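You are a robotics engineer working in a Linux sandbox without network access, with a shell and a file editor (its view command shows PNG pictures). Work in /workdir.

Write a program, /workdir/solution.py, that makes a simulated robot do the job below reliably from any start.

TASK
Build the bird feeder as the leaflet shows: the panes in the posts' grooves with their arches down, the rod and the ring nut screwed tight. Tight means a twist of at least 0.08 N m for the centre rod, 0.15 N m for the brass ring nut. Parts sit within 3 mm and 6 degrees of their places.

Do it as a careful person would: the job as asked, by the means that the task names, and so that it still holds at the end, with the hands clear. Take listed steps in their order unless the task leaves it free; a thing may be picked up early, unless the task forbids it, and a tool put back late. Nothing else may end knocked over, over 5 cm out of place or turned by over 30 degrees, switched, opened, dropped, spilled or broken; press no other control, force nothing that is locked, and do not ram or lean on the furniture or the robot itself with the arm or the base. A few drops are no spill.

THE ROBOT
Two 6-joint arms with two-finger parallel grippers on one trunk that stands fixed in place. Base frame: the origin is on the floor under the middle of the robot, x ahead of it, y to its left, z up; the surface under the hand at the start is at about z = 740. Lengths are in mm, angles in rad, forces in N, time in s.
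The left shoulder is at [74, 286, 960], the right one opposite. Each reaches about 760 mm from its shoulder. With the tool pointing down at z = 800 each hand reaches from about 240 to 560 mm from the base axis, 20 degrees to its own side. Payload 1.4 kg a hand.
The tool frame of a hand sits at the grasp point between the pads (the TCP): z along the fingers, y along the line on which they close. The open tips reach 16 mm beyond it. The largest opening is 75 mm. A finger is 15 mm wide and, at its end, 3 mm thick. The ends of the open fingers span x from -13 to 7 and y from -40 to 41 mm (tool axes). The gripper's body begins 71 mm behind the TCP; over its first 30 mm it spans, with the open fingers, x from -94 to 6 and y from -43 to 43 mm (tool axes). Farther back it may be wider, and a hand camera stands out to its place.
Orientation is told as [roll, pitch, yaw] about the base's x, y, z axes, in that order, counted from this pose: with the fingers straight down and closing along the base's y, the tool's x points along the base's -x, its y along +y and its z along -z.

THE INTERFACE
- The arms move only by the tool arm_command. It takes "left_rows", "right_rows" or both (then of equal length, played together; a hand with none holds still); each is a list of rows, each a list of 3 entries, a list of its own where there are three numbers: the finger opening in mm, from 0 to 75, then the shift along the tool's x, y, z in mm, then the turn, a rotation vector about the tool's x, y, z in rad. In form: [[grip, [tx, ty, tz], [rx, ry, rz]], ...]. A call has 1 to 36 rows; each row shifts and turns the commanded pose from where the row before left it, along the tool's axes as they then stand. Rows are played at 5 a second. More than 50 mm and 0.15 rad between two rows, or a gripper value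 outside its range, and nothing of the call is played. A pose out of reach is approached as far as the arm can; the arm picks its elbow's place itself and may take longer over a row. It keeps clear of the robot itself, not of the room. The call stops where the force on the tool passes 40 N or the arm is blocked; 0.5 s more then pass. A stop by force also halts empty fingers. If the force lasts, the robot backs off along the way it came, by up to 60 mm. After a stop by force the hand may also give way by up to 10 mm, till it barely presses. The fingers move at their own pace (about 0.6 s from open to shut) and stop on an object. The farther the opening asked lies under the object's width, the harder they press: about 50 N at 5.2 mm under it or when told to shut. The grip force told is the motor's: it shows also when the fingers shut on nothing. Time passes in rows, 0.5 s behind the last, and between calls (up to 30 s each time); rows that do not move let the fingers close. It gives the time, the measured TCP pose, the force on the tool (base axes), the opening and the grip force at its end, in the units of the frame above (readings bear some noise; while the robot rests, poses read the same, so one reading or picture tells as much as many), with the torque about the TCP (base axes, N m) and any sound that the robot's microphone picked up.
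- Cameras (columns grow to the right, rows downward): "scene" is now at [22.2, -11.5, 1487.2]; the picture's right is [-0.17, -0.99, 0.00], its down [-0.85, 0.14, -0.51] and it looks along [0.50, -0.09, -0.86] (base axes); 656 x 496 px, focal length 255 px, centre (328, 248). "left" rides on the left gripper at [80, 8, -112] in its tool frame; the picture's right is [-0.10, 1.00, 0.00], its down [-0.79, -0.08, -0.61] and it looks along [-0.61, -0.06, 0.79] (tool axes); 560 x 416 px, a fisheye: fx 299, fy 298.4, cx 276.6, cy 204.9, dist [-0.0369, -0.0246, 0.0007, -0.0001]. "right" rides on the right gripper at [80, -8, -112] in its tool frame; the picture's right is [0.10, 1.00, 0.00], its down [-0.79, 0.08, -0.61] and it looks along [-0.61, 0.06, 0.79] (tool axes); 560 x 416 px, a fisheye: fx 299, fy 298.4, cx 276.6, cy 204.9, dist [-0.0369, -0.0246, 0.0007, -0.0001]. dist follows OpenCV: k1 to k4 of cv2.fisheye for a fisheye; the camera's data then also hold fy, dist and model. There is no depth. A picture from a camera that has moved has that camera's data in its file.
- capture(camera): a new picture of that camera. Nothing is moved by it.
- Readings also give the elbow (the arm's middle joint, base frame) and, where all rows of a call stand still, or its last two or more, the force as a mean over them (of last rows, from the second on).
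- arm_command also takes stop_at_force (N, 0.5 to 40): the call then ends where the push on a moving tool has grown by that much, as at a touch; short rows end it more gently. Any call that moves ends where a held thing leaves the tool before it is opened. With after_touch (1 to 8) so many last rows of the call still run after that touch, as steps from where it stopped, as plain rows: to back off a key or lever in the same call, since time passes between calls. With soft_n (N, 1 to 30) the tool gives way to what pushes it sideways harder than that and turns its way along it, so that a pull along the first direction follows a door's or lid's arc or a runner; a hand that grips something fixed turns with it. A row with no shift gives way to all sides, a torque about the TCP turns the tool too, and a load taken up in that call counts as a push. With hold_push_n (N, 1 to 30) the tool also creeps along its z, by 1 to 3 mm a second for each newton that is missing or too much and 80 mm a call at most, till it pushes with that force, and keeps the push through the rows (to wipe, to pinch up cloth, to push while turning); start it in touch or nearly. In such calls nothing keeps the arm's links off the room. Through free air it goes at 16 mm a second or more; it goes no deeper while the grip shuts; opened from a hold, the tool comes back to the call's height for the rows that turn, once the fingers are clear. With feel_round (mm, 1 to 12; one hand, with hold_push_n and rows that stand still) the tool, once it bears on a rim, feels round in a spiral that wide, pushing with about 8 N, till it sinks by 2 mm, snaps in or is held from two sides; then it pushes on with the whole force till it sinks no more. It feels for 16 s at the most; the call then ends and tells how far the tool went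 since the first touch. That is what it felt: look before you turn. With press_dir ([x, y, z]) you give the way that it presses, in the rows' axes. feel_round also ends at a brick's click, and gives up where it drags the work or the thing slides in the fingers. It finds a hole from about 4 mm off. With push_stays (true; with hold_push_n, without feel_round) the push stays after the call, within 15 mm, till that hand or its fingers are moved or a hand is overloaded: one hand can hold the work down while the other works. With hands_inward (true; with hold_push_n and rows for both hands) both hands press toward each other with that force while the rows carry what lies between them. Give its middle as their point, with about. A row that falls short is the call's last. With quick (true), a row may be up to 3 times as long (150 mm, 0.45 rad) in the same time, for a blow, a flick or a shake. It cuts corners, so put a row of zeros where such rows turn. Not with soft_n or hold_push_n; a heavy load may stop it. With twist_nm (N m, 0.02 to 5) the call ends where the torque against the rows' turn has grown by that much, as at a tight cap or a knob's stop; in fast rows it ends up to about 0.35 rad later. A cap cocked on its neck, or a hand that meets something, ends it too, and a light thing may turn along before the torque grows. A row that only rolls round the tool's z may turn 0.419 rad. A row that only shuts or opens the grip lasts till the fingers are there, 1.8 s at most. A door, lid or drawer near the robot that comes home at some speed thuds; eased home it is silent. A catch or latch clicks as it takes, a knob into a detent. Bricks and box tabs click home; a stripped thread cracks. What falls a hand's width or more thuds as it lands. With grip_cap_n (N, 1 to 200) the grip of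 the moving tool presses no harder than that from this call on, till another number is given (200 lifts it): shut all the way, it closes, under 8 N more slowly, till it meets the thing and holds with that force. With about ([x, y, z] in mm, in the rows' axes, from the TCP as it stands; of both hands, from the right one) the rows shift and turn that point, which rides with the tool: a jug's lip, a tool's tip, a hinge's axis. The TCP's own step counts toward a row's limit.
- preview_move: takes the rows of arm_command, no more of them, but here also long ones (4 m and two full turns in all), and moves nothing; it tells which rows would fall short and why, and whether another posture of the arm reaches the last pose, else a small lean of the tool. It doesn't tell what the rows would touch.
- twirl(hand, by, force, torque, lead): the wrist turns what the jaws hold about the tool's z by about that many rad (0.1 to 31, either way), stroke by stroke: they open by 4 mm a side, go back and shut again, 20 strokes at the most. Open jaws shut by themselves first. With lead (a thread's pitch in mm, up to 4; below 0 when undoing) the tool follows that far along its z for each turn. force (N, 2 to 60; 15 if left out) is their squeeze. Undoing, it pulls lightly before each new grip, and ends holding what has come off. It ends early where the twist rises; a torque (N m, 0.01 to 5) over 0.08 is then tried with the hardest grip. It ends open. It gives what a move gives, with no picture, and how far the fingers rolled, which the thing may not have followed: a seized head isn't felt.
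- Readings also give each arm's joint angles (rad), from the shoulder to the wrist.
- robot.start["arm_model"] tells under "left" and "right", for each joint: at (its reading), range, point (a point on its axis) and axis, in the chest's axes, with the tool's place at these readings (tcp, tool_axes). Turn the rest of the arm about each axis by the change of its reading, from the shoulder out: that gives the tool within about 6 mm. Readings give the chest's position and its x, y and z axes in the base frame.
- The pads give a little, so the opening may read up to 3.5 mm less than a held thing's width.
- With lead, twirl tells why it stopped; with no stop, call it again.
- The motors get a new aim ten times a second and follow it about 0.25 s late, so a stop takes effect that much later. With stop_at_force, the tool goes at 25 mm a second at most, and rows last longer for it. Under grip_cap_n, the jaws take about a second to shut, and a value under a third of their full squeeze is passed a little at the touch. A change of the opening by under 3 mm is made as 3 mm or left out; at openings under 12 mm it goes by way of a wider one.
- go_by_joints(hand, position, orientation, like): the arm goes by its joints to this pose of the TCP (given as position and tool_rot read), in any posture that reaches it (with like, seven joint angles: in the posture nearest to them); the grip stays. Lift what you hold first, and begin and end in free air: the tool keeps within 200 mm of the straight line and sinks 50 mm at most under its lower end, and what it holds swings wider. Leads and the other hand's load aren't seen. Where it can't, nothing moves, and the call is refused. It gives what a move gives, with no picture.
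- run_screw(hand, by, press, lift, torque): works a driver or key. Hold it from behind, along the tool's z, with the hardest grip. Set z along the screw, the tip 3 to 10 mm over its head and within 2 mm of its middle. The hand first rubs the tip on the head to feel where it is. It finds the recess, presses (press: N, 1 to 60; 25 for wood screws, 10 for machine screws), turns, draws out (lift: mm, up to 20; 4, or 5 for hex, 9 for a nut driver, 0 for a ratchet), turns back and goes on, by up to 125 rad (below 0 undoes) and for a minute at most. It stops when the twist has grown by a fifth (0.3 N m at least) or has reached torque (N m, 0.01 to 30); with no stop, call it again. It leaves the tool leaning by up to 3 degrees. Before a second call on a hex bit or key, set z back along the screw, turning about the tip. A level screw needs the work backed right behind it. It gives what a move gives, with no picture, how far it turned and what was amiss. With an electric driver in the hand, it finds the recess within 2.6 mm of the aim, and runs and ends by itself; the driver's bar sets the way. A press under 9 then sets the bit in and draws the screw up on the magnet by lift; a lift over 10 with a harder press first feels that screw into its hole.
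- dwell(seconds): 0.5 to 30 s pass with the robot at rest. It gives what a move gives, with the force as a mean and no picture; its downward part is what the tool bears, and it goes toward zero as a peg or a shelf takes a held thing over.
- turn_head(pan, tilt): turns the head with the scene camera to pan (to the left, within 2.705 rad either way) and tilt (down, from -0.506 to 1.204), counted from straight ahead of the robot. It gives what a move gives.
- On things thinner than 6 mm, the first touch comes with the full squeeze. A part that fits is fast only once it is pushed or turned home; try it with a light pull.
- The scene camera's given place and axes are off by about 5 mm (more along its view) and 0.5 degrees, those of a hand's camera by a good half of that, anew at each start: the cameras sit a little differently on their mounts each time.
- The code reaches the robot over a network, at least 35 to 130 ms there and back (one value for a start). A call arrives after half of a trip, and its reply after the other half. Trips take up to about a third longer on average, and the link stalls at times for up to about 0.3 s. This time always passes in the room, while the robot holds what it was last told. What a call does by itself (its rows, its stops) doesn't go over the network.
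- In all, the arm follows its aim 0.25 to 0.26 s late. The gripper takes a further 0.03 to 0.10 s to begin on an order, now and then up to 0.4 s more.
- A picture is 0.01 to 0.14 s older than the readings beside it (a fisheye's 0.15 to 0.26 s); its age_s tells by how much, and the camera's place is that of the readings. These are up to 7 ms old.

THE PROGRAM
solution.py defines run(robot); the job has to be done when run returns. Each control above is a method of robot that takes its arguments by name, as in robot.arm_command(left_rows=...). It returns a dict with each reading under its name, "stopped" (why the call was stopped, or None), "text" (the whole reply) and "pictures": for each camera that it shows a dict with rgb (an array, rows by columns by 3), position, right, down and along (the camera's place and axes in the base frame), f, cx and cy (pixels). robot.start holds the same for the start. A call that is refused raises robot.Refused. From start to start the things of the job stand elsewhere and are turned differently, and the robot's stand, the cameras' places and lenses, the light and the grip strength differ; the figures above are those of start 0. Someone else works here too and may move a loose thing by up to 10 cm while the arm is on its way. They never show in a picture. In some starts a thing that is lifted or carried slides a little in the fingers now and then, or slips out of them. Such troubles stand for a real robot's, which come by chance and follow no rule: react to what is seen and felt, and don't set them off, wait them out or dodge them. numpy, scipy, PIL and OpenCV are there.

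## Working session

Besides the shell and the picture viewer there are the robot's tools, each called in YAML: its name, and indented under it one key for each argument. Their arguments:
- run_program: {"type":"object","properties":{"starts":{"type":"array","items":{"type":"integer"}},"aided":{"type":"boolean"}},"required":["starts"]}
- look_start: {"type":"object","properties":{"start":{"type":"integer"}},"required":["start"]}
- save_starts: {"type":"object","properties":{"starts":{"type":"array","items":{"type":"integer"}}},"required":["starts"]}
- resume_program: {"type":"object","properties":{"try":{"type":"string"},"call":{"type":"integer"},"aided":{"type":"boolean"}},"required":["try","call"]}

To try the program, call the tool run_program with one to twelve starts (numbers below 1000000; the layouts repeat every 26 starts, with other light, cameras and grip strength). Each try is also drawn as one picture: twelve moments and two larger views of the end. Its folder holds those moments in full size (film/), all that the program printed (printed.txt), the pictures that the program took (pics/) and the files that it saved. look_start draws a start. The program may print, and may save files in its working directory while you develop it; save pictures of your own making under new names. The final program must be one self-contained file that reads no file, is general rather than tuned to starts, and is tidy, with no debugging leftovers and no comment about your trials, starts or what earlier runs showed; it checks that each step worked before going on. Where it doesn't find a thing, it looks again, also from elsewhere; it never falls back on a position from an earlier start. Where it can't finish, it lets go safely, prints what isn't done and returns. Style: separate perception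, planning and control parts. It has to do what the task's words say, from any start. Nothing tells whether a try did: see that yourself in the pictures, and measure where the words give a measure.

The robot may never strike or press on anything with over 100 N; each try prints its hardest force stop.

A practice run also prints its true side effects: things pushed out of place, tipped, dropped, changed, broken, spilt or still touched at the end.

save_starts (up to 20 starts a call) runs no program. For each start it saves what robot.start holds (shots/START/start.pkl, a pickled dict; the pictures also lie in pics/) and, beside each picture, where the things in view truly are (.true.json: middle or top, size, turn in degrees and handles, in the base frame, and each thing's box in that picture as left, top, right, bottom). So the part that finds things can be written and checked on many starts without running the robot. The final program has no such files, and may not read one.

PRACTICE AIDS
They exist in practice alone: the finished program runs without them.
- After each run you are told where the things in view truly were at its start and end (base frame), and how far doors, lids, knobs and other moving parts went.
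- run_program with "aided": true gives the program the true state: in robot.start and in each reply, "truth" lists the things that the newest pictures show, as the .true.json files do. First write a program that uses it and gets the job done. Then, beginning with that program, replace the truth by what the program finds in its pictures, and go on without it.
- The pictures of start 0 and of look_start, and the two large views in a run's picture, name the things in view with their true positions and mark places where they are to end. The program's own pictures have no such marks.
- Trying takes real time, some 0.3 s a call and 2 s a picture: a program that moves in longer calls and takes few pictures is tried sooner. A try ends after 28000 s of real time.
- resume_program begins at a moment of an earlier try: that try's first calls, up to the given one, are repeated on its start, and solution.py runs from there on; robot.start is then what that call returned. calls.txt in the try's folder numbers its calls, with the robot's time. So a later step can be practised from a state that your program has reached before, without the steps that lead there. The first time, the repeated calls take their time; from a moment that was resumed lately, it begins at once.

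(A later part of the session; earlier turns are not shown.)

```bash
cd /workdir; cat src/j_grasp.py
```

```text
# ======================================================================================================================
# Planning: grasps
# ======================================================================================================================

BACK_OFF, TAKE_GAP, LEAVE_GAP, TURN_GAP, LIFT = 35.0, 12.0, 8.0, 22.0, 12.0
STROKE_STEP = 0.08


class Hold:
    """A way to hold a thing: the arm, the tool's pose in the thing's frame, and the width between the pads.

    The hand may come in with a slight lean, which the thing takes on as the fingers shut, and may at last press down
    by some mm. A rough hold is askew, and only serves to get a thing out of a tight place.
    """

    def __init__(self, arm, grasp, width, lean=0.0, press=0.0, rough=False):
        self.arm, self.grasp, self.width, self.lean, self.press, self.rough = arm, grasp, width, turn(X * lean), press, rough

    def tool(self, thing, back=0.0):
        return thing.world() @ self.grasp @ self.lean @ shift(0, 0, -back)


def strain(room):
    """The cost of a posture that keeps so far from the limits."""
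    return np.where(room > 0.03, 0.06 / np.maximum(room, 0.03), np.inf)


def tightness(clearance):
    return np.where(clearance > 0, 1 / (1 + np.maximum(clearance, 0) / 2), np.inf)


def still_room(world, without=()):
    """The obstacles that stay when the arms are out of the way."""
    nodes = [thing for thing in world.things if thing not in without and not world.holder(thing)]
    return Room(nodes + world.zones + [world.plate])


def grasp_costs(arm, room, kind, t, grasps, gaps, rise, past_it=True):
    """The cost of each grasp for taking or leaving a thing at pose t, from where it is lifted by rise.

    The hand has to come in along its z with the given gap, clear of all else and, with past_it, of the thing.
    """
    tools, gaps = (t @ grasps).reshape(-1, 4, 4), np.broadcast_to(gaps, grasps.shape[:-2]).ravel()
    stages = [tools, tools @ shift(0, 0, -BACK_OFF), moved_by(tools, rise * Z)]
    stages += [moved_by(tools, height * Z) for height in np.arange(35, rise - 10, 35)]
    postures, margins = arm.inverse(stages, 1)
    costs = strain(margins.min(0))
    with_thing = Room(room.nodes + [Node(t, None, kind.shape)]) if past_it else room
    for i, stage in enumerate(postures):
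        rows = np.flatnonzero(np.isfinite(costs))
        if len(rows):
            cost = tightness((with_thing if i < 2 else room).clearance(arm, stage[rows], gaps[rows]))
            costs[rows] += cost if i == 0 else 0.3 * cost
    return costs.reshape(grasps.shape[:-2])


def all_grasps(kind):
    """A kind's grasps in each of its spins."""
    return kind.spins[:, None] @ kind.grasps


def take_costs(world, thing, without=()):
    """The cost of each of a thing's grasps for each arm, and the lean that they call for: none, if there is a choice."""
    kind, room, choices = thing.kind, still_room(world, (thing, *without)), []
    neighbours = Room([node for node in room.nodes if not node.hangs_on(thing.parent)])
    for lean in (0.0, 0.09, -0.09) if kind is PANE else (0.0,):
        grasps = all_grasps(kind) @ turn(X * lean)
        costs = np.array([grasp_costs(arm, room, kind, thing.world(), grasps, kind.widths + TAKE_GAP, thing.depth + LIFT)
                          for arm in world.arms])
        for arm, table in zip(world.arms, costs):
            spin, i = np.nonzero(np.isfinite(table))
            shut = hand_parts(arm, thing.world() @ grasps[spin, i], kind.widths[i])
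            table[spin, i] += np.clip(2 - np.min([neighbours.gaps(*part) for part in shut], 0) / 4, 0, 3)
        choices.append((costs + kind.costs + 5 * abs(lean), lean))
        if choices[0][0].min() < 2:
            break
    return min(choices, key=lambda choice: choice[0].min())


def seat_costs(world, arm, thing, seat, grasps, widths):
    """The cost of each of some grasps for putting a thing into a seat, in each of the spins that it may have there."""
    kind = thing.kind
    t = world.base.world() @ seat @ shift(0, 0, kind.fall)
    costs = grasp_costs(arm, still_room(world, [thing]), kind, t, kind.seat_spins[:, None] @ grasps,
                        widths + LEAVE_GAP, kind.entry - kind.fall + LIFT, False)
    if kind.thread:
        onward = np.maximum.accumulate([np.roll(costs, i, 0) for i in range(9)])
        costs = onward[2] + 0.25 * np.isinf(onward).sum(0)
    return costs


def cheapest(costs):
    return np.unravel_index(np.argmin(costs), np.shape(costs))


def plan_seating(world, arm, seats):
    """The cheapest of some seats for what an arm holds: (cost, seat, the thing's pose in it)."""
    thing = arm.held
    costs = [seat_costs(world, arm, thing, seat, inv(thing.t)[None], arm.gap)[:, 0] for seat in seats]
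    i, spin = cheapest(costs)
    return costs[i][spin], seats[i], seats[i] @ thing.kind.seat_spins[spin]


def seating_options(world, arm, thing, seats):
    """The cost of each of a kind's grasps for putting a thing in the best of some seats."""
    kind = thing.kind
    return np.min([seat_costs(world, arm, thing, seat, kind.grasps, kind.widths) for seat in seats], (0, 1))


def plan_stroke(room, arm, thing, tool, gap):
    """The postures that turn a tool clockwise round an upright thing, as far as it goes."""
    angles = np.arange(0, 3.5, STROKE_STEP)
    postures, margins = arm.inverse([spun(tool, thing.world()[:3, 3], -angle) for angle in angles])
    clear = room.clearance(arm, postures, gap)
    bad = (margins < 0.031) | (clear < min(1, clear[0] - 1)) | np.r_[False, np.abs(np.diff(postures, axis=0)).max(1) > 0.5]
    return postures[:max(bad.argmax(), 1)] if bad.any() else postures


def plan_screwing(world, thing):
    """The hold on a thing that stands on its thread from which the longest strokes can be made."""
    thread, room, choices = thing.kind.thread, still_room(world, [thing]), []
    for arm, spin in itertools.product(world.arms, spins(24)):
        tool = thing.world() @ spin @ thread.grasp
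        postures = plan_stroke(room, arm, thing, tool, thread.width + TURN_GAP)
        cost = 3 * strain(arm.room(postures)).max() + 5 * (arm.inverse(tool @ shift(0, 0, -BACK_OFF))[1] < 0.01)
        if len(postures) > 6 and np.isfinite(cost):
            choices.append((cost - len(postures), Hold(arm, spin @ thread.grasp, thread.width)))
    if not choices:
        raise Trouble("no way to turn the " + thing.name)
    return min(choices, key=first)[1]


def arm_nodes(arm, q, gap):
    """An arm's parts as they would stand in some posture."""
    frames = arm.frames(q[None])
    parts = hand_parts(arm, frames[6], gap) + [(arm.joints[i].shape, frames[i]) for i in (1, 2, 3)]
    return [Node(poses[0], None, shape) for shape, poses in parts]


def hands_apart(hold, taker, grasps, widths):
    """How far a second hand keeps from one that holds a thing, while the one comes in and the other leaves."""
    tools = np.array([hold.grasp, hold.grasp @ shift(0, 0, -BACK_OFF / 2)])
    parts = hand_parts(hold.arm, tools, [hold.width, hold.width + LEAVE_GAP])
    giver = Room([Node(t, None, shape) for shape, poses in parts for t in poses])
    return np.min([giver.gaps(shape, poses) for back in (0, BACK_OFF / 2)
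                   for shape, poses in hand_parts(taker, grasps @ shift(0, 0, -back), widths + TAKE_GAP)], 0)


def plan_hand_over(world, thing, hold, wishes, rng):
    """Where and how the other hand takes a thing over; wishes are the costs of the kind's grasps for it.

    Gives (cost, the giver's posture, the taker's hold), or None.
    """
    kind, giver, taker = thing.kind, hold.arm, world.other(hold.arm)
    spin, index = np.nonzero(np.broadcast_to(np.isfinite(wishes), all_grasps(kind).shape[:2]))
    if not len(index):
        return None
    grasps, widths = all_grasps(kind)[spin, index], kind.widths[index]
    costs = (wishes + kind.costs + kind.shallow)[index] + 3 * tightness(hands_apart(hold, taker, grasps, widths) - 2) - 0.4
    costs += 1 + grasps[:, :3, 2] @ hold.grasp[:3, 2]
    best = np.argsort(costs)[:min(40, np.isfinite(costs).sum())]
    if not len(best):
        return None
    grasps, widths, costs = grasps[best], widths[best], costs[best]

    count = 500
    tools = np.tile(pose(), (count, 1, 1))
    tools[:, :3, 3] = rng.uniform((280, -220, 850), (580, 220, 1080), (count, 3))
    angles = rng.uniform((-2.0, 0.0, -2.0), (0.3, 1.7, 2.0), (count, 3)) * (giver.side, -1, 1)
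    tools[:, :3, :3] = Rotation.from_euler("ZYZ", angles).as_matrix() @ TOOL_DOWN
    giving, margins = giver.inverse([tools, tools @ shift(0, 0, -BACK_OFF)], 1)
    away = np.linalg.norm(tools[:, :2, 3] - world.base.world()[:2, 3], axis=1)
    own = strain(margins.min(0)) + np.clip((190 - away) / 100, 0, 1) + (tools[:, 2, 3] - 850) / 400
    room = still_room(world, [thing])
    rows = np.flatnonzero(np.isfinite(own))
    rows = rows[room.clearance(giver, giving[0, rows], hold.width, (kind.shape, inv(hold.grasp))) > 20]
    taken = (tools[rows] @ inv(hold.grasp))[:, None] @ grasps
    taking, margins = taker.inverse([taken, taken @ shift(0, 0, -BACK_OFF)], 1)
    total = own[rows, None] + costs + strain(margins.min(0))
    for i, j in zip(*np.unravel_index(np.argsort(total, None)[:min(60, np.isfinite(total).sum())], total.shape)):
        limbs = Room(arm_nodes(giver, giving[0, rows[i]], hold.width)[4:] + room.nodes)
        if limbs.clearance(taker, taking[:, i, j], widths[j] + TAKE_GAP).min() > 20:
            return total[i, j], giving[0, rows[i]], Hold(taker, grasps[j], widths[j])
    return None


def relay_options(world, arm, thing, wishes):
    """The cost of each of a kind's grasps for the other hand, if an arm is then to take the thing back as it wishes."""
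    kind, costs = thing.kind, [np.full(len(wishes), np.inf)]
    for spin, i in itertools.product(kind.spins[::len(kind.spins) // 4 + 1], np.argsort(wishes + kind.costs)[:18:3]):
        if np.isfinite(wishes[i]):
            hold = Hold(arm, spin @ kind.grasps[i], kind.widths[i])
            apart = hands_apart(hold, world.other(arm), kind.grasps, kind.widths)
            costs.append(wishes[i] + 1 + kind.grasps[:, :3, 2] @ hold.grasp[:3, 2] + tightness(apart - 4))
    return np.min(costs, 0)


def plan_take(world, thing, seats, rng):
    """How to take a thing: so that it can go straight to a seat, else by a hand-over, else anyhow. None if not at all."""
    kind = thing.kind
    takes, lean = take_costs(world, thing)

    def hold(choice):
        return Hold(world.arms[choice[0]], all_grasps(kind)[choice[1:]], kind.widths[choice[2]], lean, kind.presses[choice[2]])

    if not np.isfinite(takes).any():
        return None
    if seats:
        wishes = np.array([seating_options(world, arm, thing, seats) for arm in world.arms])
        direct = takes + wishes[:, None]
        if direct.min() < 4.5:
            return hold(cheapest(direct))
        choices = [(direct.min(), cheapest(direct))]
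        onward = [relay_options(world, arm, thing, wish) for arm, wish in zip(world.arms, wishes)][::-1]
        varied = takes + rng.uniform(0, 0.5, takes.shape) + np.minimum(onward, 9)[:, None]
        for choice in zip(*np.unravel_index(np.argsort(varied, None)[:min(6, np.isfinite(takes).sum())], takes.shape)):
            over = plan_hand_over(world, thing, hold(choice), wishes[1 - choice[0]], rng)
            if over:
                choices.append((takes[choice] + over[0], choice))
        if np.isfinite(min(choices, key=first)[0]):
            return hold(min(choices, key=first)[1])
        takes += np.where(np.isfinite(wishes.min(1)), 0, 2)[:, None, None]
    return hold(cheapest(takes))


def plan_rough_take(world, thing, rng):
    """A rough hold on a thing that lies within easy reach but where none of its grasps has room; or None."""
    kind, t, room, count = thing.kind, thing.world(), still_room(world, [thing]), 30000
    index, changes = rng.integers(len(kind.grasps), size=count), rng.uniform(-1, 1, (count, 4))
    askew = turned_by(pose(), changes[:, :3] * (0.55, 0.15, 0.45), vec(1, 0, 13))
    grasps = rng.choice(kind.spins, count) @ kind.grasps[index] @ moved_by(askew, np.outer(1.5 * changes[:, 3] - 1, Z))
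    rows = np.flatnonzero((t @ grasps)[:, 2, 2] < -0.4)[:5000]
    costs = kind.costs[index[rows]] + np.linalg.norm(changes[rows, :3] * (2, 0, 2), axis=1) - 0.5 * changes[rows, 3]
    costs = [costs + grasp_costs(arm, room, kind, t, grasps[rows], kind.widths[index[rows]] + TAKE_GAP, thing.depth + LIFT)
             + (np.inf if norm((thing.middle() - arm.foot)[:2]) > 600 else 0) for arm in world.arms]
    if not np.isfinite(costs).any():
        return None
    arm, row = cheapest(costs)
    i = index[rows[row]]
    return Hold(world.arms[arm], grasps[rows[row]], kind.widths[i], press=kind.presses[i], rough=True)


def plan_pairing(world, things, seats):
    """The seat for the first of some like things, chosen so that all of them can be put in with the least trouble."""
    kind = things[0].kind
    takes = np.array([take_costs(world, thing, things[:i])[0].min(1) for i, thing in enumerate(things)])
    puts = np.array([[seating_options(world, arm, things[0], [seat]) for arm in world.arms] for seat in seats])
    direct = (takes[:, None] + puts).min((2, 3))
    handed = 4 + (takes.min(2)[:, None] + (puts + kind.costs).min(2)[:, ::-1]).min(2)
    costs = np.minimum(np.minimum(direct, handed), 15)
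    order = min(itertools.permutations(range(len(seats)), len(things)), key=lambda way: costs[range(len(way)), way].sum())
    return seats[order[0]]


def plan_spot(world, arm, keep_off, rng):
    """A free place on the table, in easy reach, where an arm can put down what it holds; keep_off is a Room.

    Where the hand can't get so low, the thing is set down on its edge, to tip over from there.
    """
    thing, room = arm.held, still_room(world, [arm.held])
    brink, grasp = 25 + thing.shape.radius, inv(thing.t)
    spots = rng.uniform((215, world.sides[0] + brink, -PI), (620, world.sides[1] - brink, PI), (3000, 3))
    spots = np.array([flat(x, y, TABLE, yaw) for x, y, yaw in spots])
    rests = [rest @ spin for rest, _ in thing.kind.rests for spin in thing.kind.spins]
    rest = min(rests, key=lambda t: (t @ grasp)[2, 2].round(1))
    for tip in np.arange(0, 1.6, 0.25):
        poses = spots @ thing.kind.resting(turn(tip * unit(cross((rest @ grasp)[:3, 2], -Z))) @ rest)
        costs = strain(arm.inverse(poses @ grasp, 1)[1])
        poses, costs = poses[np.isfinite(costs)], costs[np.isfinite(costs)]
        costs += np.linalg.norm(poses[:, :2, 3] - thing.middle()[:2], axis=1) / 300
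        costs += np.maximum(np.linalg.norm(poses[:, :2, 3] - arm.foot[:2], axis=1) - 380, 0) / 100
        free = np.minimum(room.gaps(thing.shape, poses), keep_off.gaps(thing.shape, poses))
        costs += np.where(free > 13, (Room.FAR - free) / 5, np.inf)
        for i in np.argsort(costs)[:min(100, np.isfinite(costs).sum())]:
            if grasp_costs(arm, room, thing.kind, moved_by(poses[i], 3 * Z), grasp[None], arm.gap + 16, 40)[0] < 3:
                return poses[i]
    raise Trouble("no free place for the " + thing.name)


def plan_pull(world, arm, thing):
    """Which way and how far a thing can be drawn towards an arm, and the point of its outline to draw it by."""
    room, t, out = still_room(world, [thing]), thing.world(), unit((thing.middle() - arm.foot) * (1, 1, 0))
    pulls = [rot(Z * angle) @ out * -length for angle in fan(1.2, 0.3) for length in (25, 45, 70, 100)]
    pulls = [pull for pull in pulls if room.gaps(thing.shape, moved_by(t, np.outer((0.3, 0.6, 1), pull))).min() > 8]
    pull = min(pulls or [-25 * out], key=lambda way: way @ out + 0.3 * norm(way))
    beads, back = carry(t, thing.shape.beads[:, :3]), -unit(pull)
    middle = beads.mean(0)
    behind = ((beads - middle) @ back + thing.shape.beads[:, 3])[np.abs(cross(beads - middle, back)[:, 2]) < 15].max(initial=0)
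    return pull, middle + behind * back


def plan_rake(world, hold, stick, thing, rng):
    """How a part in a hand goes down behind a thing and draws it nearer: (cost, the tool's first pose, its way)."""
    arm, beads, count = hold.arm, stick.shape.beads, 600
    pull, rear = plan_pull(world, arm, thing)
    back, load = -unit(pull), (stick.shape, inv(hold.grasp))
    angles = rng.uniform((-0.6, -1.7, -PI), (0.6, -0.4, PI), (count, 3))
    angles[:, 0] += math.atan2(rear[1] - arm.foot[1], rear[0] - arm.foot[0])
    tools = np.tile(pose(), (count, 1, 1))
    tools[:, :3, :3] = Rotation.from_euler("ZYZ", angles).as_matrix() @ TOOL_DOWN
    points = carry(load[1], beads[:, :3]) @ tools[:, :3, :3].transpose(0, 2, 1)
    low = (points[..., 2] - beads[:, 3]).argmin(1)
    tips = points[np.arange(count), low]
    tools[:, :3, 3] = vec(*rear[:2], TABLE + 2.5) + 12 * back + beads[low, 3:] * (back + Z) - tips
    way = pull - 12 * back
    postures, margins = arm.inverse([moved_by(tools, by) for by in (0 * Z, 45 * Z, way / 2, way)], 1)
    costs = strain(margins.min(0)) + np.maximum((points @ back).max(1) - tips @ back - 8, 0) / 10
    costs += (TABLE + 100 - tools[:, 2, 3]) / 40
    rows = np.argsort(costs)[:min(60, np.isfinite(costs).sum())]
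    if not len(rows):
        return np.inf, None, way
    rooms = [still_room(world, [stick])] * 2 + [still_room(world, [stick, thing])] * 2
    clear = np.min([np.minimum(room.clearance(arm, stage[rows], hold.width) - 2, room.gaps(load[0], tool @ load[1]) - 3)
                    for room, stage, tool in zip(rooms, postures, arm.forward(postures[:, rows]))], 0)
    costs = costs[rows] + 3 * tightness(clear)
    return costs.min(), tools[rows[costs.argmin()]], way


def plan_stick(world, thing, rng):
    """Another loose part, and the hold on it, with which a thing can be raked."""
    choices = [(np.inf, None, None)]
    for stick in world.of_kind(PERCH, NUT):
        if stick is not thing and stick.seat is None and not thing.parent and min(choices, key=first)[0] > 3:
            kind, takes = stick.kind, take_costs(world, stick)[0]
            takes += rng.uniform(0, 0.3, takes.shape) - np.abs(kind.grasps[:, 0, 3]) / 60
            for arm, costs in zip(world.arms, takes):
                for i in zip(*np.unravel_index(np.argsort(costs, None)[:min(5, np.isfinite(costs).sum())], costs.shape)):
                    hold = Hold(arm, all_grasps(kind)[i], kind.widths[i[1]])
                    choices.append((costs[i] + plan_rake(world, hold, stick, thing, rng)[0], stick, hold))
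    if not np.isfinite(min(choices, key=first)[0]):
        raise Trouble("the %s is out of reach" % thing.name)
    return min(choices, key=first)[1:]
```

```bash
cd /workdir; cat src/f_world.py src/k_site.py
```

```text
class Thing(Node):
    """A part or a holder. It has to be lifted by depth to come free; seat is its place once it is built in.

    One that is astray may lie in any pose; one that is started has been turned onto its thread.
    """

    def __init__(self, kind, t, parent=None, depth=0.0):
        super().__init__(t, parent, kind.shape, kind.name)
        self.kind, self.depth, self.seat, self.astray, self.started = kind, depth, None, False, False

    def middle(self):
        return carry(self.world(), self.shape.middle)


class World:
    """The robot and the things as far as they are known, and how pictures improve on that."""

    SLACK = vec(0.15, 0.15, 0.15, 0.001, 0.001, 0.001)
    PLAY = vec(0.6, 0.6, 0.6, 0.0025, 0.0025, 0.0025)
    SLIP = vec(7, 0.3, 7, 0.02, 0.2, 0.02)
    NUDGE = vec(4, 4, 0.5, 0, 0, 0.03)
    ASTRAY = vec(10, 10, 10, 0.04, 0.04, 0.04)

    def __init__(self, start):
        self.estimate, self.things, self.zones, self.sides = Estimate(), [], [], None
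        self.refuted, self.knocks = [], []
        self.left, self.right = self.arms = [Arm(name, start) for name in ("left", "right")]
        self.plate = Node(pose(), None, plate_shape(), "plate")
        self.head = Node(camera_pose(start["pictures"]["scene"]))
        self.head_camera = Node(pose(), self.head)
        self.estimate.doubt(self.head_camera, (5, 5, 8, 0.009, 0.009, 0.009))
        for arm in self.arms:
            self.doubt_links(arm)
            self.estimate.doubt(arm.tool, self.PLAY)
            self.estimate.doubt(arm.camera, (2.2, 2.2, 2.2, 0.004, 0.004, 0.004))
            view = self.view(arm.name, start["pictures"][arm.name])
            for finger in arm.fingers:
                self.measure(view, finger)

    def doubt_links(self, arm, share=1.0):
        for i, (link, axis) in enumerate(zip(arm.links, arm.axes)):
            turns = (0.003 if i else 0.013) + 0.03 * np.abs(axis)
            self.estimate.doubt(link, share * np.r_[(0.5, 0.5, 0.5) if i else (6, 4, 2), turns])

    def read(self, reply):
        for arm in self.arms:
            before = arm.q
            arm.read(reply)
            moved = np.abs(arm.q - before).max()
            if moved > 0.003:
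                self.estimate.fade(arm.tool, arm.nominal[6], 0.85 * math.exp(-moved / 0.4), self.PLAY)
            if arm.held and arm.gap < 0.45 * arm.pinch:
                self.lose(arm.held)

    def view(self, name, picture):
        if name == "scene":
            self.head.t = camera_pose(picture)
            return View(picture, self.head_camera)
        return View(picture, (self.left if name == "left" else self.right).camera)

    def other(self, arm):
        return self.left if arm is self.right else self.right

    def holder(self, thing):
        return next((arm for arm in self.arms if arm.held is thing), None)

    def of_kind(self, *kinds):
        return [thing for thing in self.things if thing.kind in kinds]

    @property
    def base(self):
        return self.of_kind(BASE)[0]

    def lay(self, thing, t, spread, twist):
        """Takes a thing to lie at pose t, give or take a level shift and a turn round the upright."""
        thing.t, thing.parent, thing.depth = t, None, 0.0
        level = pose(thing.shape.middle, t[:3, :3].T)
        self.estimate.doubt(thing, (spread, spread, 0.1, 0.001, 0.001, twist), True, level)
        if t[2, 2] < 0.9:
            self.estimate.doubt(thing, (0.3, 0.3, 0.3, 0.03, 0.01, 0.03), axes=pose(thing.shape.middle))

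    def lose(self, thing):
        """Takes a thing to have fallen straight down till it met something."""
        for arm in self.arms:
            arm.held = None if arm.held is thing else arm.held
        falls = moved_by(thing.world(), np.outer(np.arange(0, thing.middle()[2] - TABLE + 8, 4), -Z))
        gaps = still_room(self, [thing]).gaps_over_table(thing.shape, falls)
        self.lay(thing, falls[np.argmax(gaps < -2)], 40.0, 1.0)
        thing.astray = True
        self.knocks.append(thing.middle())

    def forget(self, thing):
        self.things.remove(thing)
        self.refuted.append((thing.kind, thing.middle()))

    def stand(self, thing, holder, t, depth, lean=0.02):
        """Takes a thing to stand in a holder, with some play; a post stands upright on its shoulder."""
        thing.t, thing.parent, thing.depth = t, holder, depth
        lean, twist = (0.002, 0.06) if thing.kind is POST and holder.kind is BASE else (lean, 0.03)
        self.estimate.doubt(thing, (0.7, 0.7, 0.4, lean, lean, twist), True)

    def grasped(self, hold, thing):
        """Takes in that a hand has shut on a thing: the pads have centred it and turned it square to them."""
        self.estimate.rehang(thing, hold.arm.tool)
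        slip = offset(hold.grasp, inv(thing.t)) * (1, 0, 1, 0, 1, 0)
        thing.t = inv(hold.grasp @ step(slip))
        self.estimate.doubt(thing, (1.2, 0.6, 1.2, 0.02, 0.04, 0.03), True, inv(thing.t))
        hold.arm.held, hold.arm.pinch, thing.started = thing, hold.arm.gap, False

    def free_seats(self, kind):
        return [seat for seat in SEATS[kind] if not any(thing.seat is seat for thing in self.things)]

    def misfit(self, thing, seat):
        """How far the middle of a thing is from where it belongs in a seat, and how far it leans."""
        t = inv(seat) @ relative(thing, self.base)
        return carry(t, thing.shape.middle) - thing.shape.middle, angle_between(t[:3, 2], Z)

    def sits(self, thing, seat):
        way, lean = self.misfit(thing, seat)
        return norm(way) < 2.7 and lean < 0.09 and thing.kind.apart(self.base.world() @ seat, thing.world())[1] < 0.3

    def unsure(self, node, reference=None):
        """How far a node may be from where it is thought to be."""
        return math.sqrt(np.linalg.eigvalsh(self.estimate.spread(node, reference)[:3, :3])[-1])

    def solids(self):
        return self.things + [self.plate] + self.left.body + self.right.body

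    def blinds(self):
        """All that may hide a thing from a camera."""
        return [node for node in self.solids() if node.name != "camera"]

    def try_fit(self, view, thing, extra=0.0, start=None):
        """Fits a thing in a view, within what is known of it and an extra covariance: gives a Sighting.

        With start, a pose at which it already lies on its edges, there is no wide search.
        """
        others = self.blinds()
        before = self.estimate.spread(thing, view.node) + np.diag(self.SLACK ** 2) + extra
        belief = Belief(thing, before)
        reach, twist = pixel_doubt(view, thing, before)
        if start is not None:
            thing.t, reach = start, 0
        elif reach > 4:
            turns = np.linspace(-twist, twist, 2 * int(twist / 0.03) + 1) if twist > 0.03 else (0.0,)
            slide_into_place(view, thing, belief, others, min(round(reach), 36), turns)
        trace = fit(view, thing, belief, others, (7, 5, 3, 2) if reach > 8 else (4, 3, 2))
        shares, t, change = (trace.share(), trace.fair_share()), thing.t, offset(belief.mean, thing.t)
        thing.t = belief.mean
        return Sighting(len(trace.points), *shares, change @ belief.weight @ change, reach, t,
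                        (thing, view.node, before, change, belief.covariance))

    def rival(self, view, thing, poses):
        """Which of some other poses of a thing suits a view best: by how much better than its own, and as fitted."""
        t, sightings = thing.t, []
        for each in [t, *poses]:
            thing.t = each
            sightings.append(self.try_fit(view, thing, np.diag(self.SLACK ** 2) * 20, each))
        thing.t = t
        best = max(sightings[1:], key=worth)
        return (worth(best) - worth(sightings[0])) * (best.share > 0.5), best.t

    def measure(self, view, thing, least=0.5, wider=None, axes=None, start=None):
        """Improves the estimate by a thing's edges in a view; tells whether the thing was seen.

        With wider, a spread along and round its axes or those of a pose in its frame, it may have moved unnoticed.
        """
        seen = self.try_fit(view, thing, start=start)
        if wider is not None and seen.count > 20 and (seen.fair < 0.65 or seen.surprise > 20):
            root = (np.eye(6) if axes is None else adjoint(axes)) * wider
            moved = self.try_fit(view, thing, root @ root.T)
            better = moved.fair > seen.fair + (-0.03 if seen.surprise > 20 else 0.2)
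            if better and moved.count >= 25 and moved.share > max(least, 0.5) and moved.surprise < 30:
                self.estimate.doubt(thing, wider, axes=axes)
                seen = moved
        if seen.share < least or seen.surprise > 40:
            return False
        self.estimate.learn(*seen.result)
        return True

    def measure_held(self, view, thing):
        """Measures a thing that may have turned in the fingers, or slid down between them."""
        if self.try_fit(view, thing).fair < 0.72:
            down = unit(thing.parent.world()[2, :3] * (-1, 0, -1))
            gain, t = self.rival(view, thing, moved_by(thing.t, np.outer(range(3, 22, 3), down)))
            if gain > (16 if thing.kind is ROD else 12):
                thing.t = t
                self.estimate.doubt(thing, 0.3 * self.SLIP, axes=inv(t))
        return self.measure(view, thing, 0.4, self.SLIP, inv(thing.t))

    def take_bearings(self, view, arm):
        """Corrects an arm's errors by the firm things that its camera shows; gives those."""
        marks = self.of_kind(BASE)
        if marks and not self.measure(view, marks[0], wider=self.NUDGE):
            seen = self.try_fit(view, marks[0], np.diag(self.ASTRAY ** 2))
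            if seen.count > 150 and seen.share > 0.75:
                self.doubt_links(arm, 0.5)
                self.estimate.doubt(marks[0], self.NUDGE)
            if seen.count <= 150 or seen.share <= 0.75 or not self.measure(view, marks[0]):
                marks = []
        marks += [thing for thing in self.of_kind(FRAME, ROOF) if thing.seat is not None and self.measure(view, thing, 0.6)]
        for holder in sorted(self.of_kind(PERCH_BLOCK, *STOCK), key=lambda thing: -len(thing.shape.edges)):
            seen = self.try_fit(view, holder)
            plain = seen.share > 0.6 if seen.reach < 8 else seen.share > 0.8 and (seen.count > 90 or marks)
            if plain and seen.surprise < 25:
                self.estimate.learn(*seen.result)
                marks.append(holder)
        return marks


Sighting = collections.namedtuple("Sighting", "count share fair surprise reach t result")


def worth(sighting):
    """How much a fit speaks for a pose, counted in edge points."""
    return 50 * sighting.fair + sighting.share * (sighting.count + 6) - sighting.count / 2


def pixel_doubt(view, thing, covariance):
    """How far, in pixels, a thing may show from where it is expected, and how far turned."""
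    t, middle = thing.world(), thing.shape.middle
    sight = carry(inv(t), view.eye()) - middle
    moves = adjoint(pose(-middle))
    covariance = moves @ covariance @ moves.T
    across = np.eye(3) - np.outer(unit(sight), unit(sight))
    slide = math.sqrt(np.linalg.eigvalsh(across @ covariance[:3, :3] @ across)[-1])
    twist = math.sqrt(unit(sight) @ covariance[3:, 3:] @ unit(sight))
    return 3 * slide * view.focal[0] / norm(sight), min(3 * twist, 0.3)


# ======================================================================================================================
# Planning: the place to build at
# ======================================================================================================================

def fixed_room(world):
    holders = world.of_kind(PERCH_BLOCK, *STOCK)
    return Room([thing for thing in world.things if any(map(thing.hangs_on, holders))] + world.zones + [world.plate])


def plan_site(world):
    """Where both arms reach all of the feeder: square to the robot, and as near to its middle as the holders allow."""
    quarters = round(yaw_of(world.base.t) / (PI / 2))
    sites = np.array([flat(336 if quarters % 2 else 322, y, TABLE, quarters * PI / 2) for y in range(0, 250, 5)])
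    return sites[np.argmax(fixed_room(world).gaps(BASE.shape, sites) > 11)]


def sliding(a, b):
    """The poses that the base goes through from a to b."""
    way = offset(a, b)
    return np.array([between(a, b, share) for share in np.linspace(0, 1, int(norm(way[:3]) / 10 + abs(way[5]) * 15) + 2)])


def plan_slide(world, site):
    """The poses that the base goes through to a site, past the holders."""
    start, room, ways = world.base.t, fixed_room(world), []
    least = min(8, room.gaps(BASE.shape, start[None])[0] - 2)
    (x0, y0), (x1, y1) = start[:2, 3], site[:2, 3]
    for x, y, turned in itertools.product(np.linspace(x0, x1, 4), (y0, (y0 + y1) / 2, *(max(y0, y1) + vec(15, 35, 60))),
                                          (0.3, 1.0)):
        via = flat(x, y, TABLE, yaw_of(start) + turned * wrap(yaw_of(site) - yaw_of(start)))
        ways.append(np.vstack([sliding(start, via), sliding(via, site)[1:]]))
    for way in [sliding(start, site)] + sorted(ways, key=len):
        if room.gaps(BASE.shape, way).min() > least:
            return way
    raise Trouble("no way for the base past the holders")


def swept_room(way):
    """The space that the base needs on its way and at its end."""
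    around = zone_shape((-145, -115, 0), (145, 115, RIM))
    return Room([Node(t, None, BASE.shape) for t in way[::3]] + [Node(way[-1], None, around)])


def in_the_way(world, way):
    room, fixed = swept_room(way), fixed_room(world).nodes
    loose = [thing for thing in world.things if not thing.hangs_on(world.base) and thing not in fixed]
    now = Room([world.base])
    return [thing for thing in loose for t in [thing.world()[None]]
            if room.gaps(thing.shape, t)[0] < min(12, now.gaps(thing.shape, t)[0] - 2)]


def plan_drag(world, way):
    """The hold on the base's rim that takes it farthest along a way, and through how many of its poses."""
    room, best = still_room(world, [world.base]), []
    grasps = all_grasps(BASE).reshape(-1, 4, 4)
    widths, along = np.tile(BASE.widths, 2), unit(way[-1, :3, 3] - way[0, :3, 3])
    lever = np.abs(cross((way[0] @ grasps)[:, :3, 3] - way[0, :3, 3], along)[:, 2])
    for arm in world.arms:
        costs = np.array([grasp_costs(arm, room, BASE, t, grasps, widths + TAKE_GAP, 0) for t in way[::2]])
        costs = np.maximum.accumulate(costs, 0)
        total = costs + np.tile(BASE.costs, 2) + lever / 60 + 6 * np.linspace(1, 0, len(costs))[:, None]
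        if len(costs) > 1:
            total[0] = np.inf
        reached, i = cheapest(total)
        count = len(way) if reached == len(costs) - 1 else 2 * reached + 1
        best.append((total[reached, i], Hold(arm, grasps[i], widths[i]), count))
    if not np.isfinite(min(best, key=first)[0]):
        raise Trouble("no hold on the base")
    return min(best, key=first)[1:]
```

```bash
cd /workdir; cat src/c_things.py
```

```text
# Each part's origin is the middle of the face that it sits on when it is built in; z is up.
FLOOR, RIM, RECESS, BASE_STUD = 25.0, 39.0, 10.0, 10.0
POST_LENGTH, TENON, POST_AT = 100.0, 10.0, 45.0
ROD_LENGTH, ROD_STUD = 161.0, 25.0
FRAME_HEIGHT, ROOF_HEIGHT, ROOF_PLUG, WASHER_HEIGHT, PIN = 12.0, 53.5, 8.0, 9.5, 11.0
EAVE = FLOOR + POST_LENGTH + FRAME_HEIGHT
RIDGE, SHOULDER, TIP = EAVE + ROOF_HEIGHT, FLOOR + ROD_LENGTH, FLOOR + ROD_LENGTH + ROD_STUD
UPRIGHT, LYING = 0.0, PI / 2
SKIMMING = 17.0
SIDES = (-1, 1)
CORNERS = tuple(itertools.product(SIDES, SIDES))


def base_shape():
    s = Shape("wood", 14)
    s.box((-120, -90, 0), (120, 90, FLOOR))
    s.cone(pose(), FLOOR, 3, FLOOR + BASE_STUD, 3, None)
    for k in SIDES:
        s.box((-120, k * 76, FLOOR), (120, k * 90, RIM))
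        s.box((k * 106, -90, FLOOR), (k * 120, 90, RIM))
        s.bore(shift(k * 82, 0, FLOOR), 18.8, 1.0)
    for k, m in CORNERS:
        s.bore(shift(k * 113, m * 35, RIM), 3.5, 1.0)
        s.bore(shift(k * 35, m * 83, RIM), 3.5, 1.0)
        s.mortise(k * POST_AT, m * POST_AT, FLOOR, 4.7, 1.0)
    s.square(0, 0, RIM, 120, 90, pitch=7.7)
    s.square(0, 0, RIM, 106, 76, True, pitch=7.7)
    return s.done()


def holder_shape(long, wide, high, holes=(), bore=0.0, chamfer=0.0):
    """A wooden holder that is screwed to the table."""
    s = Shape("wood")
    s.box((-long, -wide, 0), (long, wide, high))
    s.square(0, 0, high, long, wide, pitch=5.1)
    for x, y in holes:
        s.bore(shift(x, y, high), bore, chamfer)
    return s.done()


def rod_shape(radius=6.85, length=ROD_LENGTH):
    s = Shape("steel", 5)
    s.cone(pose(), 0, radius, length, radius, ANY, (False, True))
    s.cone(pose(), length, 2.8, length + ROD_STUD, 2.8, ANY, (False, True))
    return s.done()


def cone_shape():
    s = Shape("yellow")
    s.cone(pose(), 0, 31.3, 24, 13, ends=(True, False))
    s.cone(pose(), 24, 13, 37.7, 13, ends=(False, True))
    s.bore(shift(0, 0, 37.7), 7.6)
    return s.done()


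def cup_shape(radius=17.4, high=33.6, inner=15.3):
    s = Shape("blue")
    s.cone(pose(), 0, radius, high, radius)
    s.bore(shift(0, 0, high), inner)
    return s.done()


def post_shape(half=7.85):
    """A post; its grooves face along +x and +y, and widen at the top."""
    s = Shape("red", 5)
    s.box((-half, -half, 0), (half, half, POST_LENGTH), SKIN, 3.1)
    s.box((-3.9, -3.9, 0.7 - TENON), (3.9, 3.9, 0), SKIN, 2.3)
    s.box((-3.9, -3.9, POST_LENGTH), (3.9, 3.9, POST_LENGTH + TENON - 0.7), SKIN, 2.3)
    for (d, e), k in itertools.product(((X, Y), (Y, X)), SIDES):
        for wide, low, high, pitch in ((2.2, 0.5, 88, 5.3), (3.25, 91, 100, 2.3)):
            s.line(half * d + wide * k * e + low * Z, half * d + wide * k * e + high * Z, d, -k * e, LIT, pitch)
    return s.done()


def pane_shape(half=40.0, high=98.0, arch=17.0):
    s = Shape("glass", 6)
    s.box((-half, -1.5, arch), (half, 1.5, high))
    outline = [vec(-half, 0, 0), vec(-half, 0, high), vec(half, 0, high), vec(half, 0, 0)]
    outline += [arch * vec(math.cos(a), 0, math.sin(a)) for a in np.linspace(0, PI, 7)]
    for k in SIDES:
        s.box((k * arch, -1.5, 0), (k * half, 1.5, arch))
        for a, b in zip(outline, outline[1:] + outline[:1]):
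            s.line(a + 1.5 * k * Y, b + 1.5 * k * Y, cross(b - a, Y), k * Y, SKIN, 3.1)
    return s.done()


def frame_shape():
    s = Shape("wood")
    for k in SIDES:
        s.box((-58, k * 30, 0), (58, k * 58, FRAME_HEIGHT))
        s.box((k * 30, -58, 0), (k * 58, 58, FRAME_HEIGHT))
    s.edges_of_box((-58, -58, 0), (58, 58, FRAME_HEIGHT), SKIN, 8.3)
    s.square(0, 0, FRAME_HEIGHT, 58, 58, pitch=6.1)
    s.square(0, 0, FRAME_HEIGHT, 30, 30, True, 5.1)
    for k, m in CORNERS:
        s.mortise(k * POST_AT, m * POST_AT, FRAME_HEIGHT, 4.7, 0.9)
    return s.done()


def perch_shape(half=49.0, radius=6.0, high=20.0, leg=5.15):
    s = Shape("green", 5)
    s.cone(pose(Z * high, rot(Y * PI / 2)), -half, radius, half, radius)
    for k in SIDES:
        s.cone(shift(k * 35, 0, 0), 0, leg, high - radius, leg, ends=(True, False))
        s.cone(shift(k * 35, 0, 0), -PIN, 3, 0, 3, None)
    return s.done()


def roof_shape():
    s = Shape("green", 12)
    rings = [[(k * r, m * r, z) for k, m in ((1, 1), (-1, 1), (-1, -1), (1, -1))]
             for r, z in ((80, 0), (80, 3.5), (12, 38.7))]
    s.solid(np.vstack(rings))
    s.box((-29, -29, -ROOF_PLUG), (29, 29, 0))
    slopes = [rot(Z * i * PI / 2) @ vec(35.2, 0, 68) for i in range(5)]
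    for i in range(4):
        s.line(rings[0][i - 1], rings[0][i], -Z, slopes[i] * (1, 1, 0), SKIN, 5.1)
        s.line(rings[1][i - 1], rings[1][i], slopes[i], slopes[i] * (1, 1, 0), SKIN, 5.1)
        s.line(rings[1][i], rings[2][i], slopes[i], slopes[i + 1], SKIN, 5.1)
    s.grain = 5
    s.cone(pose(), 38.7, 13.75, ROOF_HEIGHT, 13.75, ANY, (False, True))
    s.bore(shift(0, 0, ROOF_HEIGHT), 7.8)
    return s.done()


def washer_shape(radius=16.8, high=WASHER_HEIGHT):
    s = Shape("copper", 5)
    s.cone(pose(), 0, radius, high, radius)
    s.bore(shift(0, 0, high), 3.5)
    return s.done()


def nut_shape(radius=12.4, high=17.6, middle=31.0, ring=11.0, wire=2.2):
    """The ring nut; its ring lies in the plane y = 0."""
    s = Shape("brass", 5)
    s.cone(pose(), 0, radius, high, radius)
    s.bore(turn(X * PI), 3.2)
    centres = [vec(ring * math.sin(a), 0, middle + ring * math.cos(a)) for a in np.arange(13) * PI / 6]
    for a, b in zip(centres, centres[1:]):
        s.cone(pose(a, rotation_onto(Z, b - a)), 0, wire, norm(b - a), wire, ends=(False, False))
    return s.done()


def joined_shape(shape, poses):
    """The solids of several like things as one shape."""
    s = Shape(shape.colour)
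    for t, (_, corners, _) in itertools.product(poses, shape.solids):
        s.solid(carry(t, corners))
    return s.done()


def zone_shape(low, high):
    s = Shape("dark")
    s.box(low, high)
    return s.done()


def spins(count):
    return np.array([turn(Z * a) for a in np.linspace(0, 2 * PI, count, endpoint=False)])


def from_above(height):
    return pose(Z * height, TOOL_DOWN) @ shift(2, 0, 0)


# How a thing is turned: with which grasp, and to which twist (N m).
Thread = collections.namedtuple("Thread", "grasp width twist")


class Kind:
    """What is known of a sort of thing beforehand: its shape, how it may lie, and how it may be gripped.

    folds tells in how many steps round its z it looks the same (0: in any). A rest is a pose in which it stays on the
    table, and the turn after which that looks the same; the first is the usual one. The twins are the turns, end over
    end and in so many rolls round its z, after which its outline is much the same.
    """

    def __init__(self, name, shape, folds, squeeze=200.0, rests=(UPRIGHT,), rolls=1):
        self.name, self.shape, self.folds, self.squeeze = name, shape, folds, squeeze
        self.spins = self.seat_spins = spins(folds or 24)
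        self.twins = turned_by(spins(rolls)[:, None], np.outer((0, PI), X), shape.middle).reshape(-1, 4, 4)
        self.rests = [(self.resting(turn(X * tip)), 2 * PI if tip else folds and 2 * PI / folds) for tip in rests]
        self.stances = np.array([t @ twin for t in [pose()] + [rest for rest, _ in self.rests] for twin in self.twins])
        self.widths = self.costs = self.shallow = self.presses = np.zeros(0)
        self.grasps, self.thread = np.zeros((0, 4, 4)), None

    def fits(self, catches, play, span=0.0, mate=None, entry=0.0, fall=0.0):
        """How it goes in: straight down from the height entry, onto things of the kind mate, till the height fall.

        It may catch at the heights in catches, unless its points at span from its axis are within play (x, y).
        It is lined up at the height hover, where it is still free to move.
        """
        self.catches, self.play, self.span, self.mate = catches, vec(*play), span, mate
        self.entry, self.fall = max(entry, *catches), fall
        self.hover = self.entry if mate is not None and mate.thread else catches[0]

    def screws(self, lead_in, thread):
        """Its thread takes hold once it has gone on by lead_in."""
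        self.thread, self.seat_spins = thread, spins(24)
        self.fall = self.entry - lead_in

    def apart(self, a, b):
        """How far its middle lies apart in two poses, and how far it is turned, its symmetry aside."""
        angles = [norm(offset(a, b @ spin)[3:]) for spin in self.spins] if self.folds else [angle_between(a[:3, 2], b[:3, 2])]
        return norm(carry(a - b, self.shape.middle)), min(angles)

    def settled(self, t):
        """A pose turned round the middle into the nearest of the stances that it may have on a level face."""
        ups = self.stances[:, 2, :3]
        return turned_by(t, rotvec(rotation_onto(ups[(ups @ t[2, :3]).argmax()], t[2, :3])), self.shape.middle)

    def resting(self, t):
        return shift(0, 0, -carry(t, self.shape.corners)[:, 2].min()) @ t

    def pinch(self, point, closing, way, width, depth, tilts, cost=0.0):
        """Adds grasps: the pads close on a point that lies so deep beyond the TCP.

        The way in is tilted round the closing line, and the fingertips never reach farther than without a tilt.
        At the depth SKIMMING they are planned to stop short of the point, and then go on till they meet what it lies on.
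        """
        way = np.asarray(way, float)
        for tilt in tilts:
            along = rot(np.multiply(closing, tilt)) @ way
            tool = pose(point, np.c_[cross(closing, along), closing, along]) @ shift(3 - 0.4 * depth, 0, -depth)
            excess = ((carry(tool, FINGERTIP) - point) @ way).max() - (FINGERTIP[0][2] - depth)
            self.grasps = np.concatenate([self.grasps, [pose(-max(excess, 0) * way) @ tool]])
            self.widths, self.costs = np.r_[self.widths, width], np.r_[self.costs, cost + 0.3 * min(abs(tilt), 1)]
            self.shallow = np.r_[self.shallow, max(depth - 11.5, 0)]
            self.presses = np.r_[self.presses, 4.5 * (depth == SKIMMING)]


def fan(most, pitch=0.2):
    return np.arange(-most, most + 1e-6, pitch)


BASE = Kind("base", base_shape(), 2)
for along, sign in itertools.product((-55, 0, 55), SIDES):
    BASE.pinch((along, 83, 34), sign * Y, -Z, 14, 10, fan(0.9, 0.3), abs(along) / 150)
    BASE.pinch((113, 0.6 * along, 34), sign * X, -Z, 14, 10, fan(0.9, 0.3), 0.2 + abs(along) / 150)

ROD = Kind("rod", rod_shape(), 0, rests=[LYING])
ROD.fits([BASE_STUD], (0.6, 0.6))
ROD.screws(5.0, Thread(from_above(148), 14, 0.08))
for height, extra in ((146, 0), (115, 0.1), (80, 0.2), (40, 0.6)):
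    ROD.pinch((0, 0, height), X, -Z, 14, 2 if height > 100 else 12, fan(1.6), extra)
ROD.costs += 1.5 * np.arccos(-ROD.grasps[:, 2, 2])

CONE = Kind("cone", cone_shape(), 0, rests=[UPRIGHT, 2.03])
CONE.fits([ROD_LENGTH], (1.0, 1.0), mate=ROD, entry=ROD_LENGTH + ROD_STUD, fall=15.0)
CONE.pinch((0, 0, 31), X, -Z, 26, 10, fan(1.5, 0.15))
CONE.pinch((0, 0, 33), X, -Z, 26, 12.5, fan(1.2, 0.15), 0.8)
CONE.pinch((0, 0, 31), X, unit(-Y + 0.3 * Z), 26, 10, fan(0.6), 0.8)
CONE.pinch((0, 0, 1), X, Z, 61, 8, fan(0.6), 1.5)

CUP = Kind("cup", cup_shape(), 0, squeeze=20.0, rests=[UPRIGHT, LYING])
CUP.fits([RECESS], (0.8, 0.8))
CUP.pinch((0, 0, 25), X, -Z, 36, 8, fan(1.6))
CUP.pinch((0, 0, 29), X, -Z, 36, 12.5, fan(1.2, 0.15), 0.8)
CUP.pinch((0, 0, 8), X, Z, 36, 8, fan(1.6), 0.8)

POST = Kind("post", post_shape(), 1, rests=[LYING], rolls=4)
POST.fits([TENON], (0.8, 0.8), 6)
for closing, (height, extra) in itertools.product((X, Y, -X, -Y), ((84, 0), (50, 0.3))):
    POST.pinch((0, 0, height), closing, -Z, 16, 2 if height > 60 else 9, fan(1.6), extra)
for closing in (X, Y, -X, -Y):
    POST.pinch((0, 0, 16), closing, Z, 16, 2, fan(1.5, 0.3), 0.5)
    for height, side in itertools.product((4, 20, 35, 50, 65, 80, 96), SIDES):
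        POST.pinch((0, 0, height), closing, side * cross(closing, Z), 16, 11.5, fan(0.9, 0.3), 0.8 + (abs(height - 50) > 40))

PANE = Kind("pane", pane_shape(), 2, rests=[LYING])
PANE.fits([POST_LENGTH], (0.9, 0.5), 39, POST, POST_LENGTH + TENON, 1.0)
for across in range(-24, 25, 4):
    PANE.pinch((across, 0, 89), Y, -Z, 3, 11, fan(1.05, 0.15), abs(across) / 100)
for across, height in itertools.product((-28, 28), (25, 45, 60, 75)):
    PANE.pinch((across, 0, height), Y, -np.sign(across) * X, 3, 6, fan(1.2), 0.5)
for across, side in itertools.product((-28, 28), SIDES):
    PANE.pinch((across, 0, 9), side * Y, Z, 3, 9, fan(1.2), 0.8)
    PANE.pinch((across, 0, 2), X, side * Y, 24, 10, fan(0.9, 0.15), 2.0)
    PANE.pinch((across, 0, 2), X, side * Y, 24, SKIMMING, fan(0.9, 0.15), 2.5)

FRAME = Kind("frame", frame_shape(), 4)
FRAME.fits([TENON], (0.9, 0.9), 45, POST, TIP - FLOOR - POST_LENGTH)
for along, sign in itertools.product((-15, 0, 15), SIDES):
    FRAME.pinch((44, along, 7.5), sign * X, -Z, 28, 12, fan(0.9, 0.15), abs(along) / 150)
    FRAME.pinch((48, along, 6), sign * Z, -X, 12, 8, fan(0.9, 0.3), 1.0)

PERCH = Kind("perch", perch_shape(), 2, rests=[LYING - 0.04])
PERCH.fits([PIN], (0.6, 0.7), 35)
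for along, angle in itertools.product((-17, 0, 17), np.radians((-45, -30, -18, 0, 18, 30, 45))):
    PERCH.pinch((along, 0, 20), rot(X * angle) @ Y, rot(X * angle) @ -Z, 12, 10, fan(0.8), abs(along) / 100)
for side, roll in itertools.product(SIDES, (-0.15, 0, 0.15)):
    for along in (-45, -17, 0, 17, 45):
        PERCH.pinch((along, 0, 20), rot(X * roll) @ Z * side, rot(X * roll) @ -Y * side, 12, 13.5 + 8 * abs(roll),
                    fan(0.96, 0.16), abs(along) / 100 + 2 * abs(roll))
    for along in (-17, 17):
        PERCH.pinch((along, 0, 20), rot(X * 3 * roll) @ Z * side, rot(X * 3 * roll) @ -Y * side, 12, 8, fan(0.9, 0.3), 0.2)
    for along, (height, width) in itertools.product((-35, 35), ((4, 10.3), (-7, 6))):
        for closing in (X, -X):
            PERCH.pinch((along, 0, height), rot(Z * roll) @ closing, rot(Z * roll) @ -Y * side, width, 13.5 + 8 * abs(roll),
                        fan(0.96, 0.16), 0.6 + 2 * abs(roll) + (height < 0))

ROOF = Kind("roof", roof_shape(), 4)
ROOF.fits([SHOULDER + ROOF_PLUG - EAVE, ROOF_PLUG], (1.0, 1.0), 30, ROD, TIP + ROOF_PLUG - EAVE)
for angle in np.radians((0, 22.5, 45, 67.5)):
    ROOF.pinch((0, 0, 47), rot(Z * angle) @ X, -Z, 28, 11, fan(0.8))
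ROOF.pinch((0, 0, -4), X, Z, 58, 13.5, fan(0.9, 0.15), 1.0)

WASHER = Kind("washer", washer_shape(), 0)
WASHER.fits([TIP - RIDGE], (0.5, 0.5), mate=ROD)
WASHER.pinch((0, 0, 6.5), X, -Z, 34, 12.5, fan(0.8, 0.1))
WASHER.pinch((0, 0, 4.75), X, Y, 34, 10, fan(0.6), 1.0)

NUT = Kind("nut", nut_shape(), 2, rests=[LYING, UPRIGHT])
NUT.fits([TIP - RIDGE - WASHER_HEIGHT], (0.5, 0.5), mate=ROD)
NUT.screws(5.0, Thread(from_above(22.5), 25, 0.15))
NUT.pinch((0, 0, 9), Y, -Z, 25, 10, fan(2.4))
NUT.pinch((0, 0, 33), Y, -Z, 4.4, 4, fan(1.6))
for roll in (-0.35, 0, 0.35):
    NUT.pinch((0, 0, 9), rot(Z * roll) @ X, -Z, 25, 10, fan(2.4), abs(roll))
    NUT.pinch((0, 0, 9), rot(Z * roll) @ X, rot(Z * roll) @ Y, 25, 12.5, fan(1.0), 0.5 + abs(roll))
for side in SIDES:
    NUT.pinch((0, 0, 22), side * Z, Y, 44, 13, fan(1.0), 1.5)

PERCH_BLOCK = Kind("perch block", holder_shape(85, 55, 17, itertools.product(43 * (np.arange(4) - 1.5), (-35, 35)),
                                               3.9, 0.6), 2)
POST_RACK = Kind("post rack", holder_shape(85.5, 17, 16), 2)
PANE_RACK = Kind("pane rack", holder_shape(75, 48, 28), 2)
ROD_BLOCK = Kind("rod block", holder_shape(22, 22, 43, [(0, 0)], 8.6), 4)

# What each holder holds, how deep, and where.
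STOCK = {POST_RACK: (POST, TENON, [flat(46 * i - 69, 0, 16, PI / 2) for i in range(4)]),
         PANE_RACK: (PANE, 24.0, [flat(40 * i - 60, 0, 4, PI / 2) for i in range(4)]),
         ROD_BLOCK: (ROD, 39.0, [shift(0, 0, 4)])}
PERCH_SLOTS = [flat(43 * (i - 1.5), 0, 17, PI / 2) for i in range(4)]

# The parts' places on the base, in the leaflet's order.
QUARTERS = [turn(Z * i * PI / 2) for i in range(4)]
SEATS = {ROD: [shift(0, 0, FLOOR)],
         CONE: [shift(0, 0, FLOOR)],
         CUP: [shift(k * 82, 0, FLOOR - RECESS) for k in SIDES],
         POST: [quarter @ shift(-POST_AT, -POST_AT, FLOOR) for quarter in QUARTERS],
         PANE: [quarter @ shift(0, POST_AT, FLOOR) for quarter in QUARTERS],
         FRAME: [shift(0, 0, FLOOR + POST_LENGTH)],
         PERCH: [quarter @ shift(0, 113 if i % 2 else 83, RIM) for i, quarter in enumerate(QUARTERS)],
         ROOF: [shift(0, 0, EAVE)],
         WASHER: [shift(0, 0, RIDGE)],
         NUT: [shift(0, 0, RIDGE + WASHER_HEIGHT)]}
```

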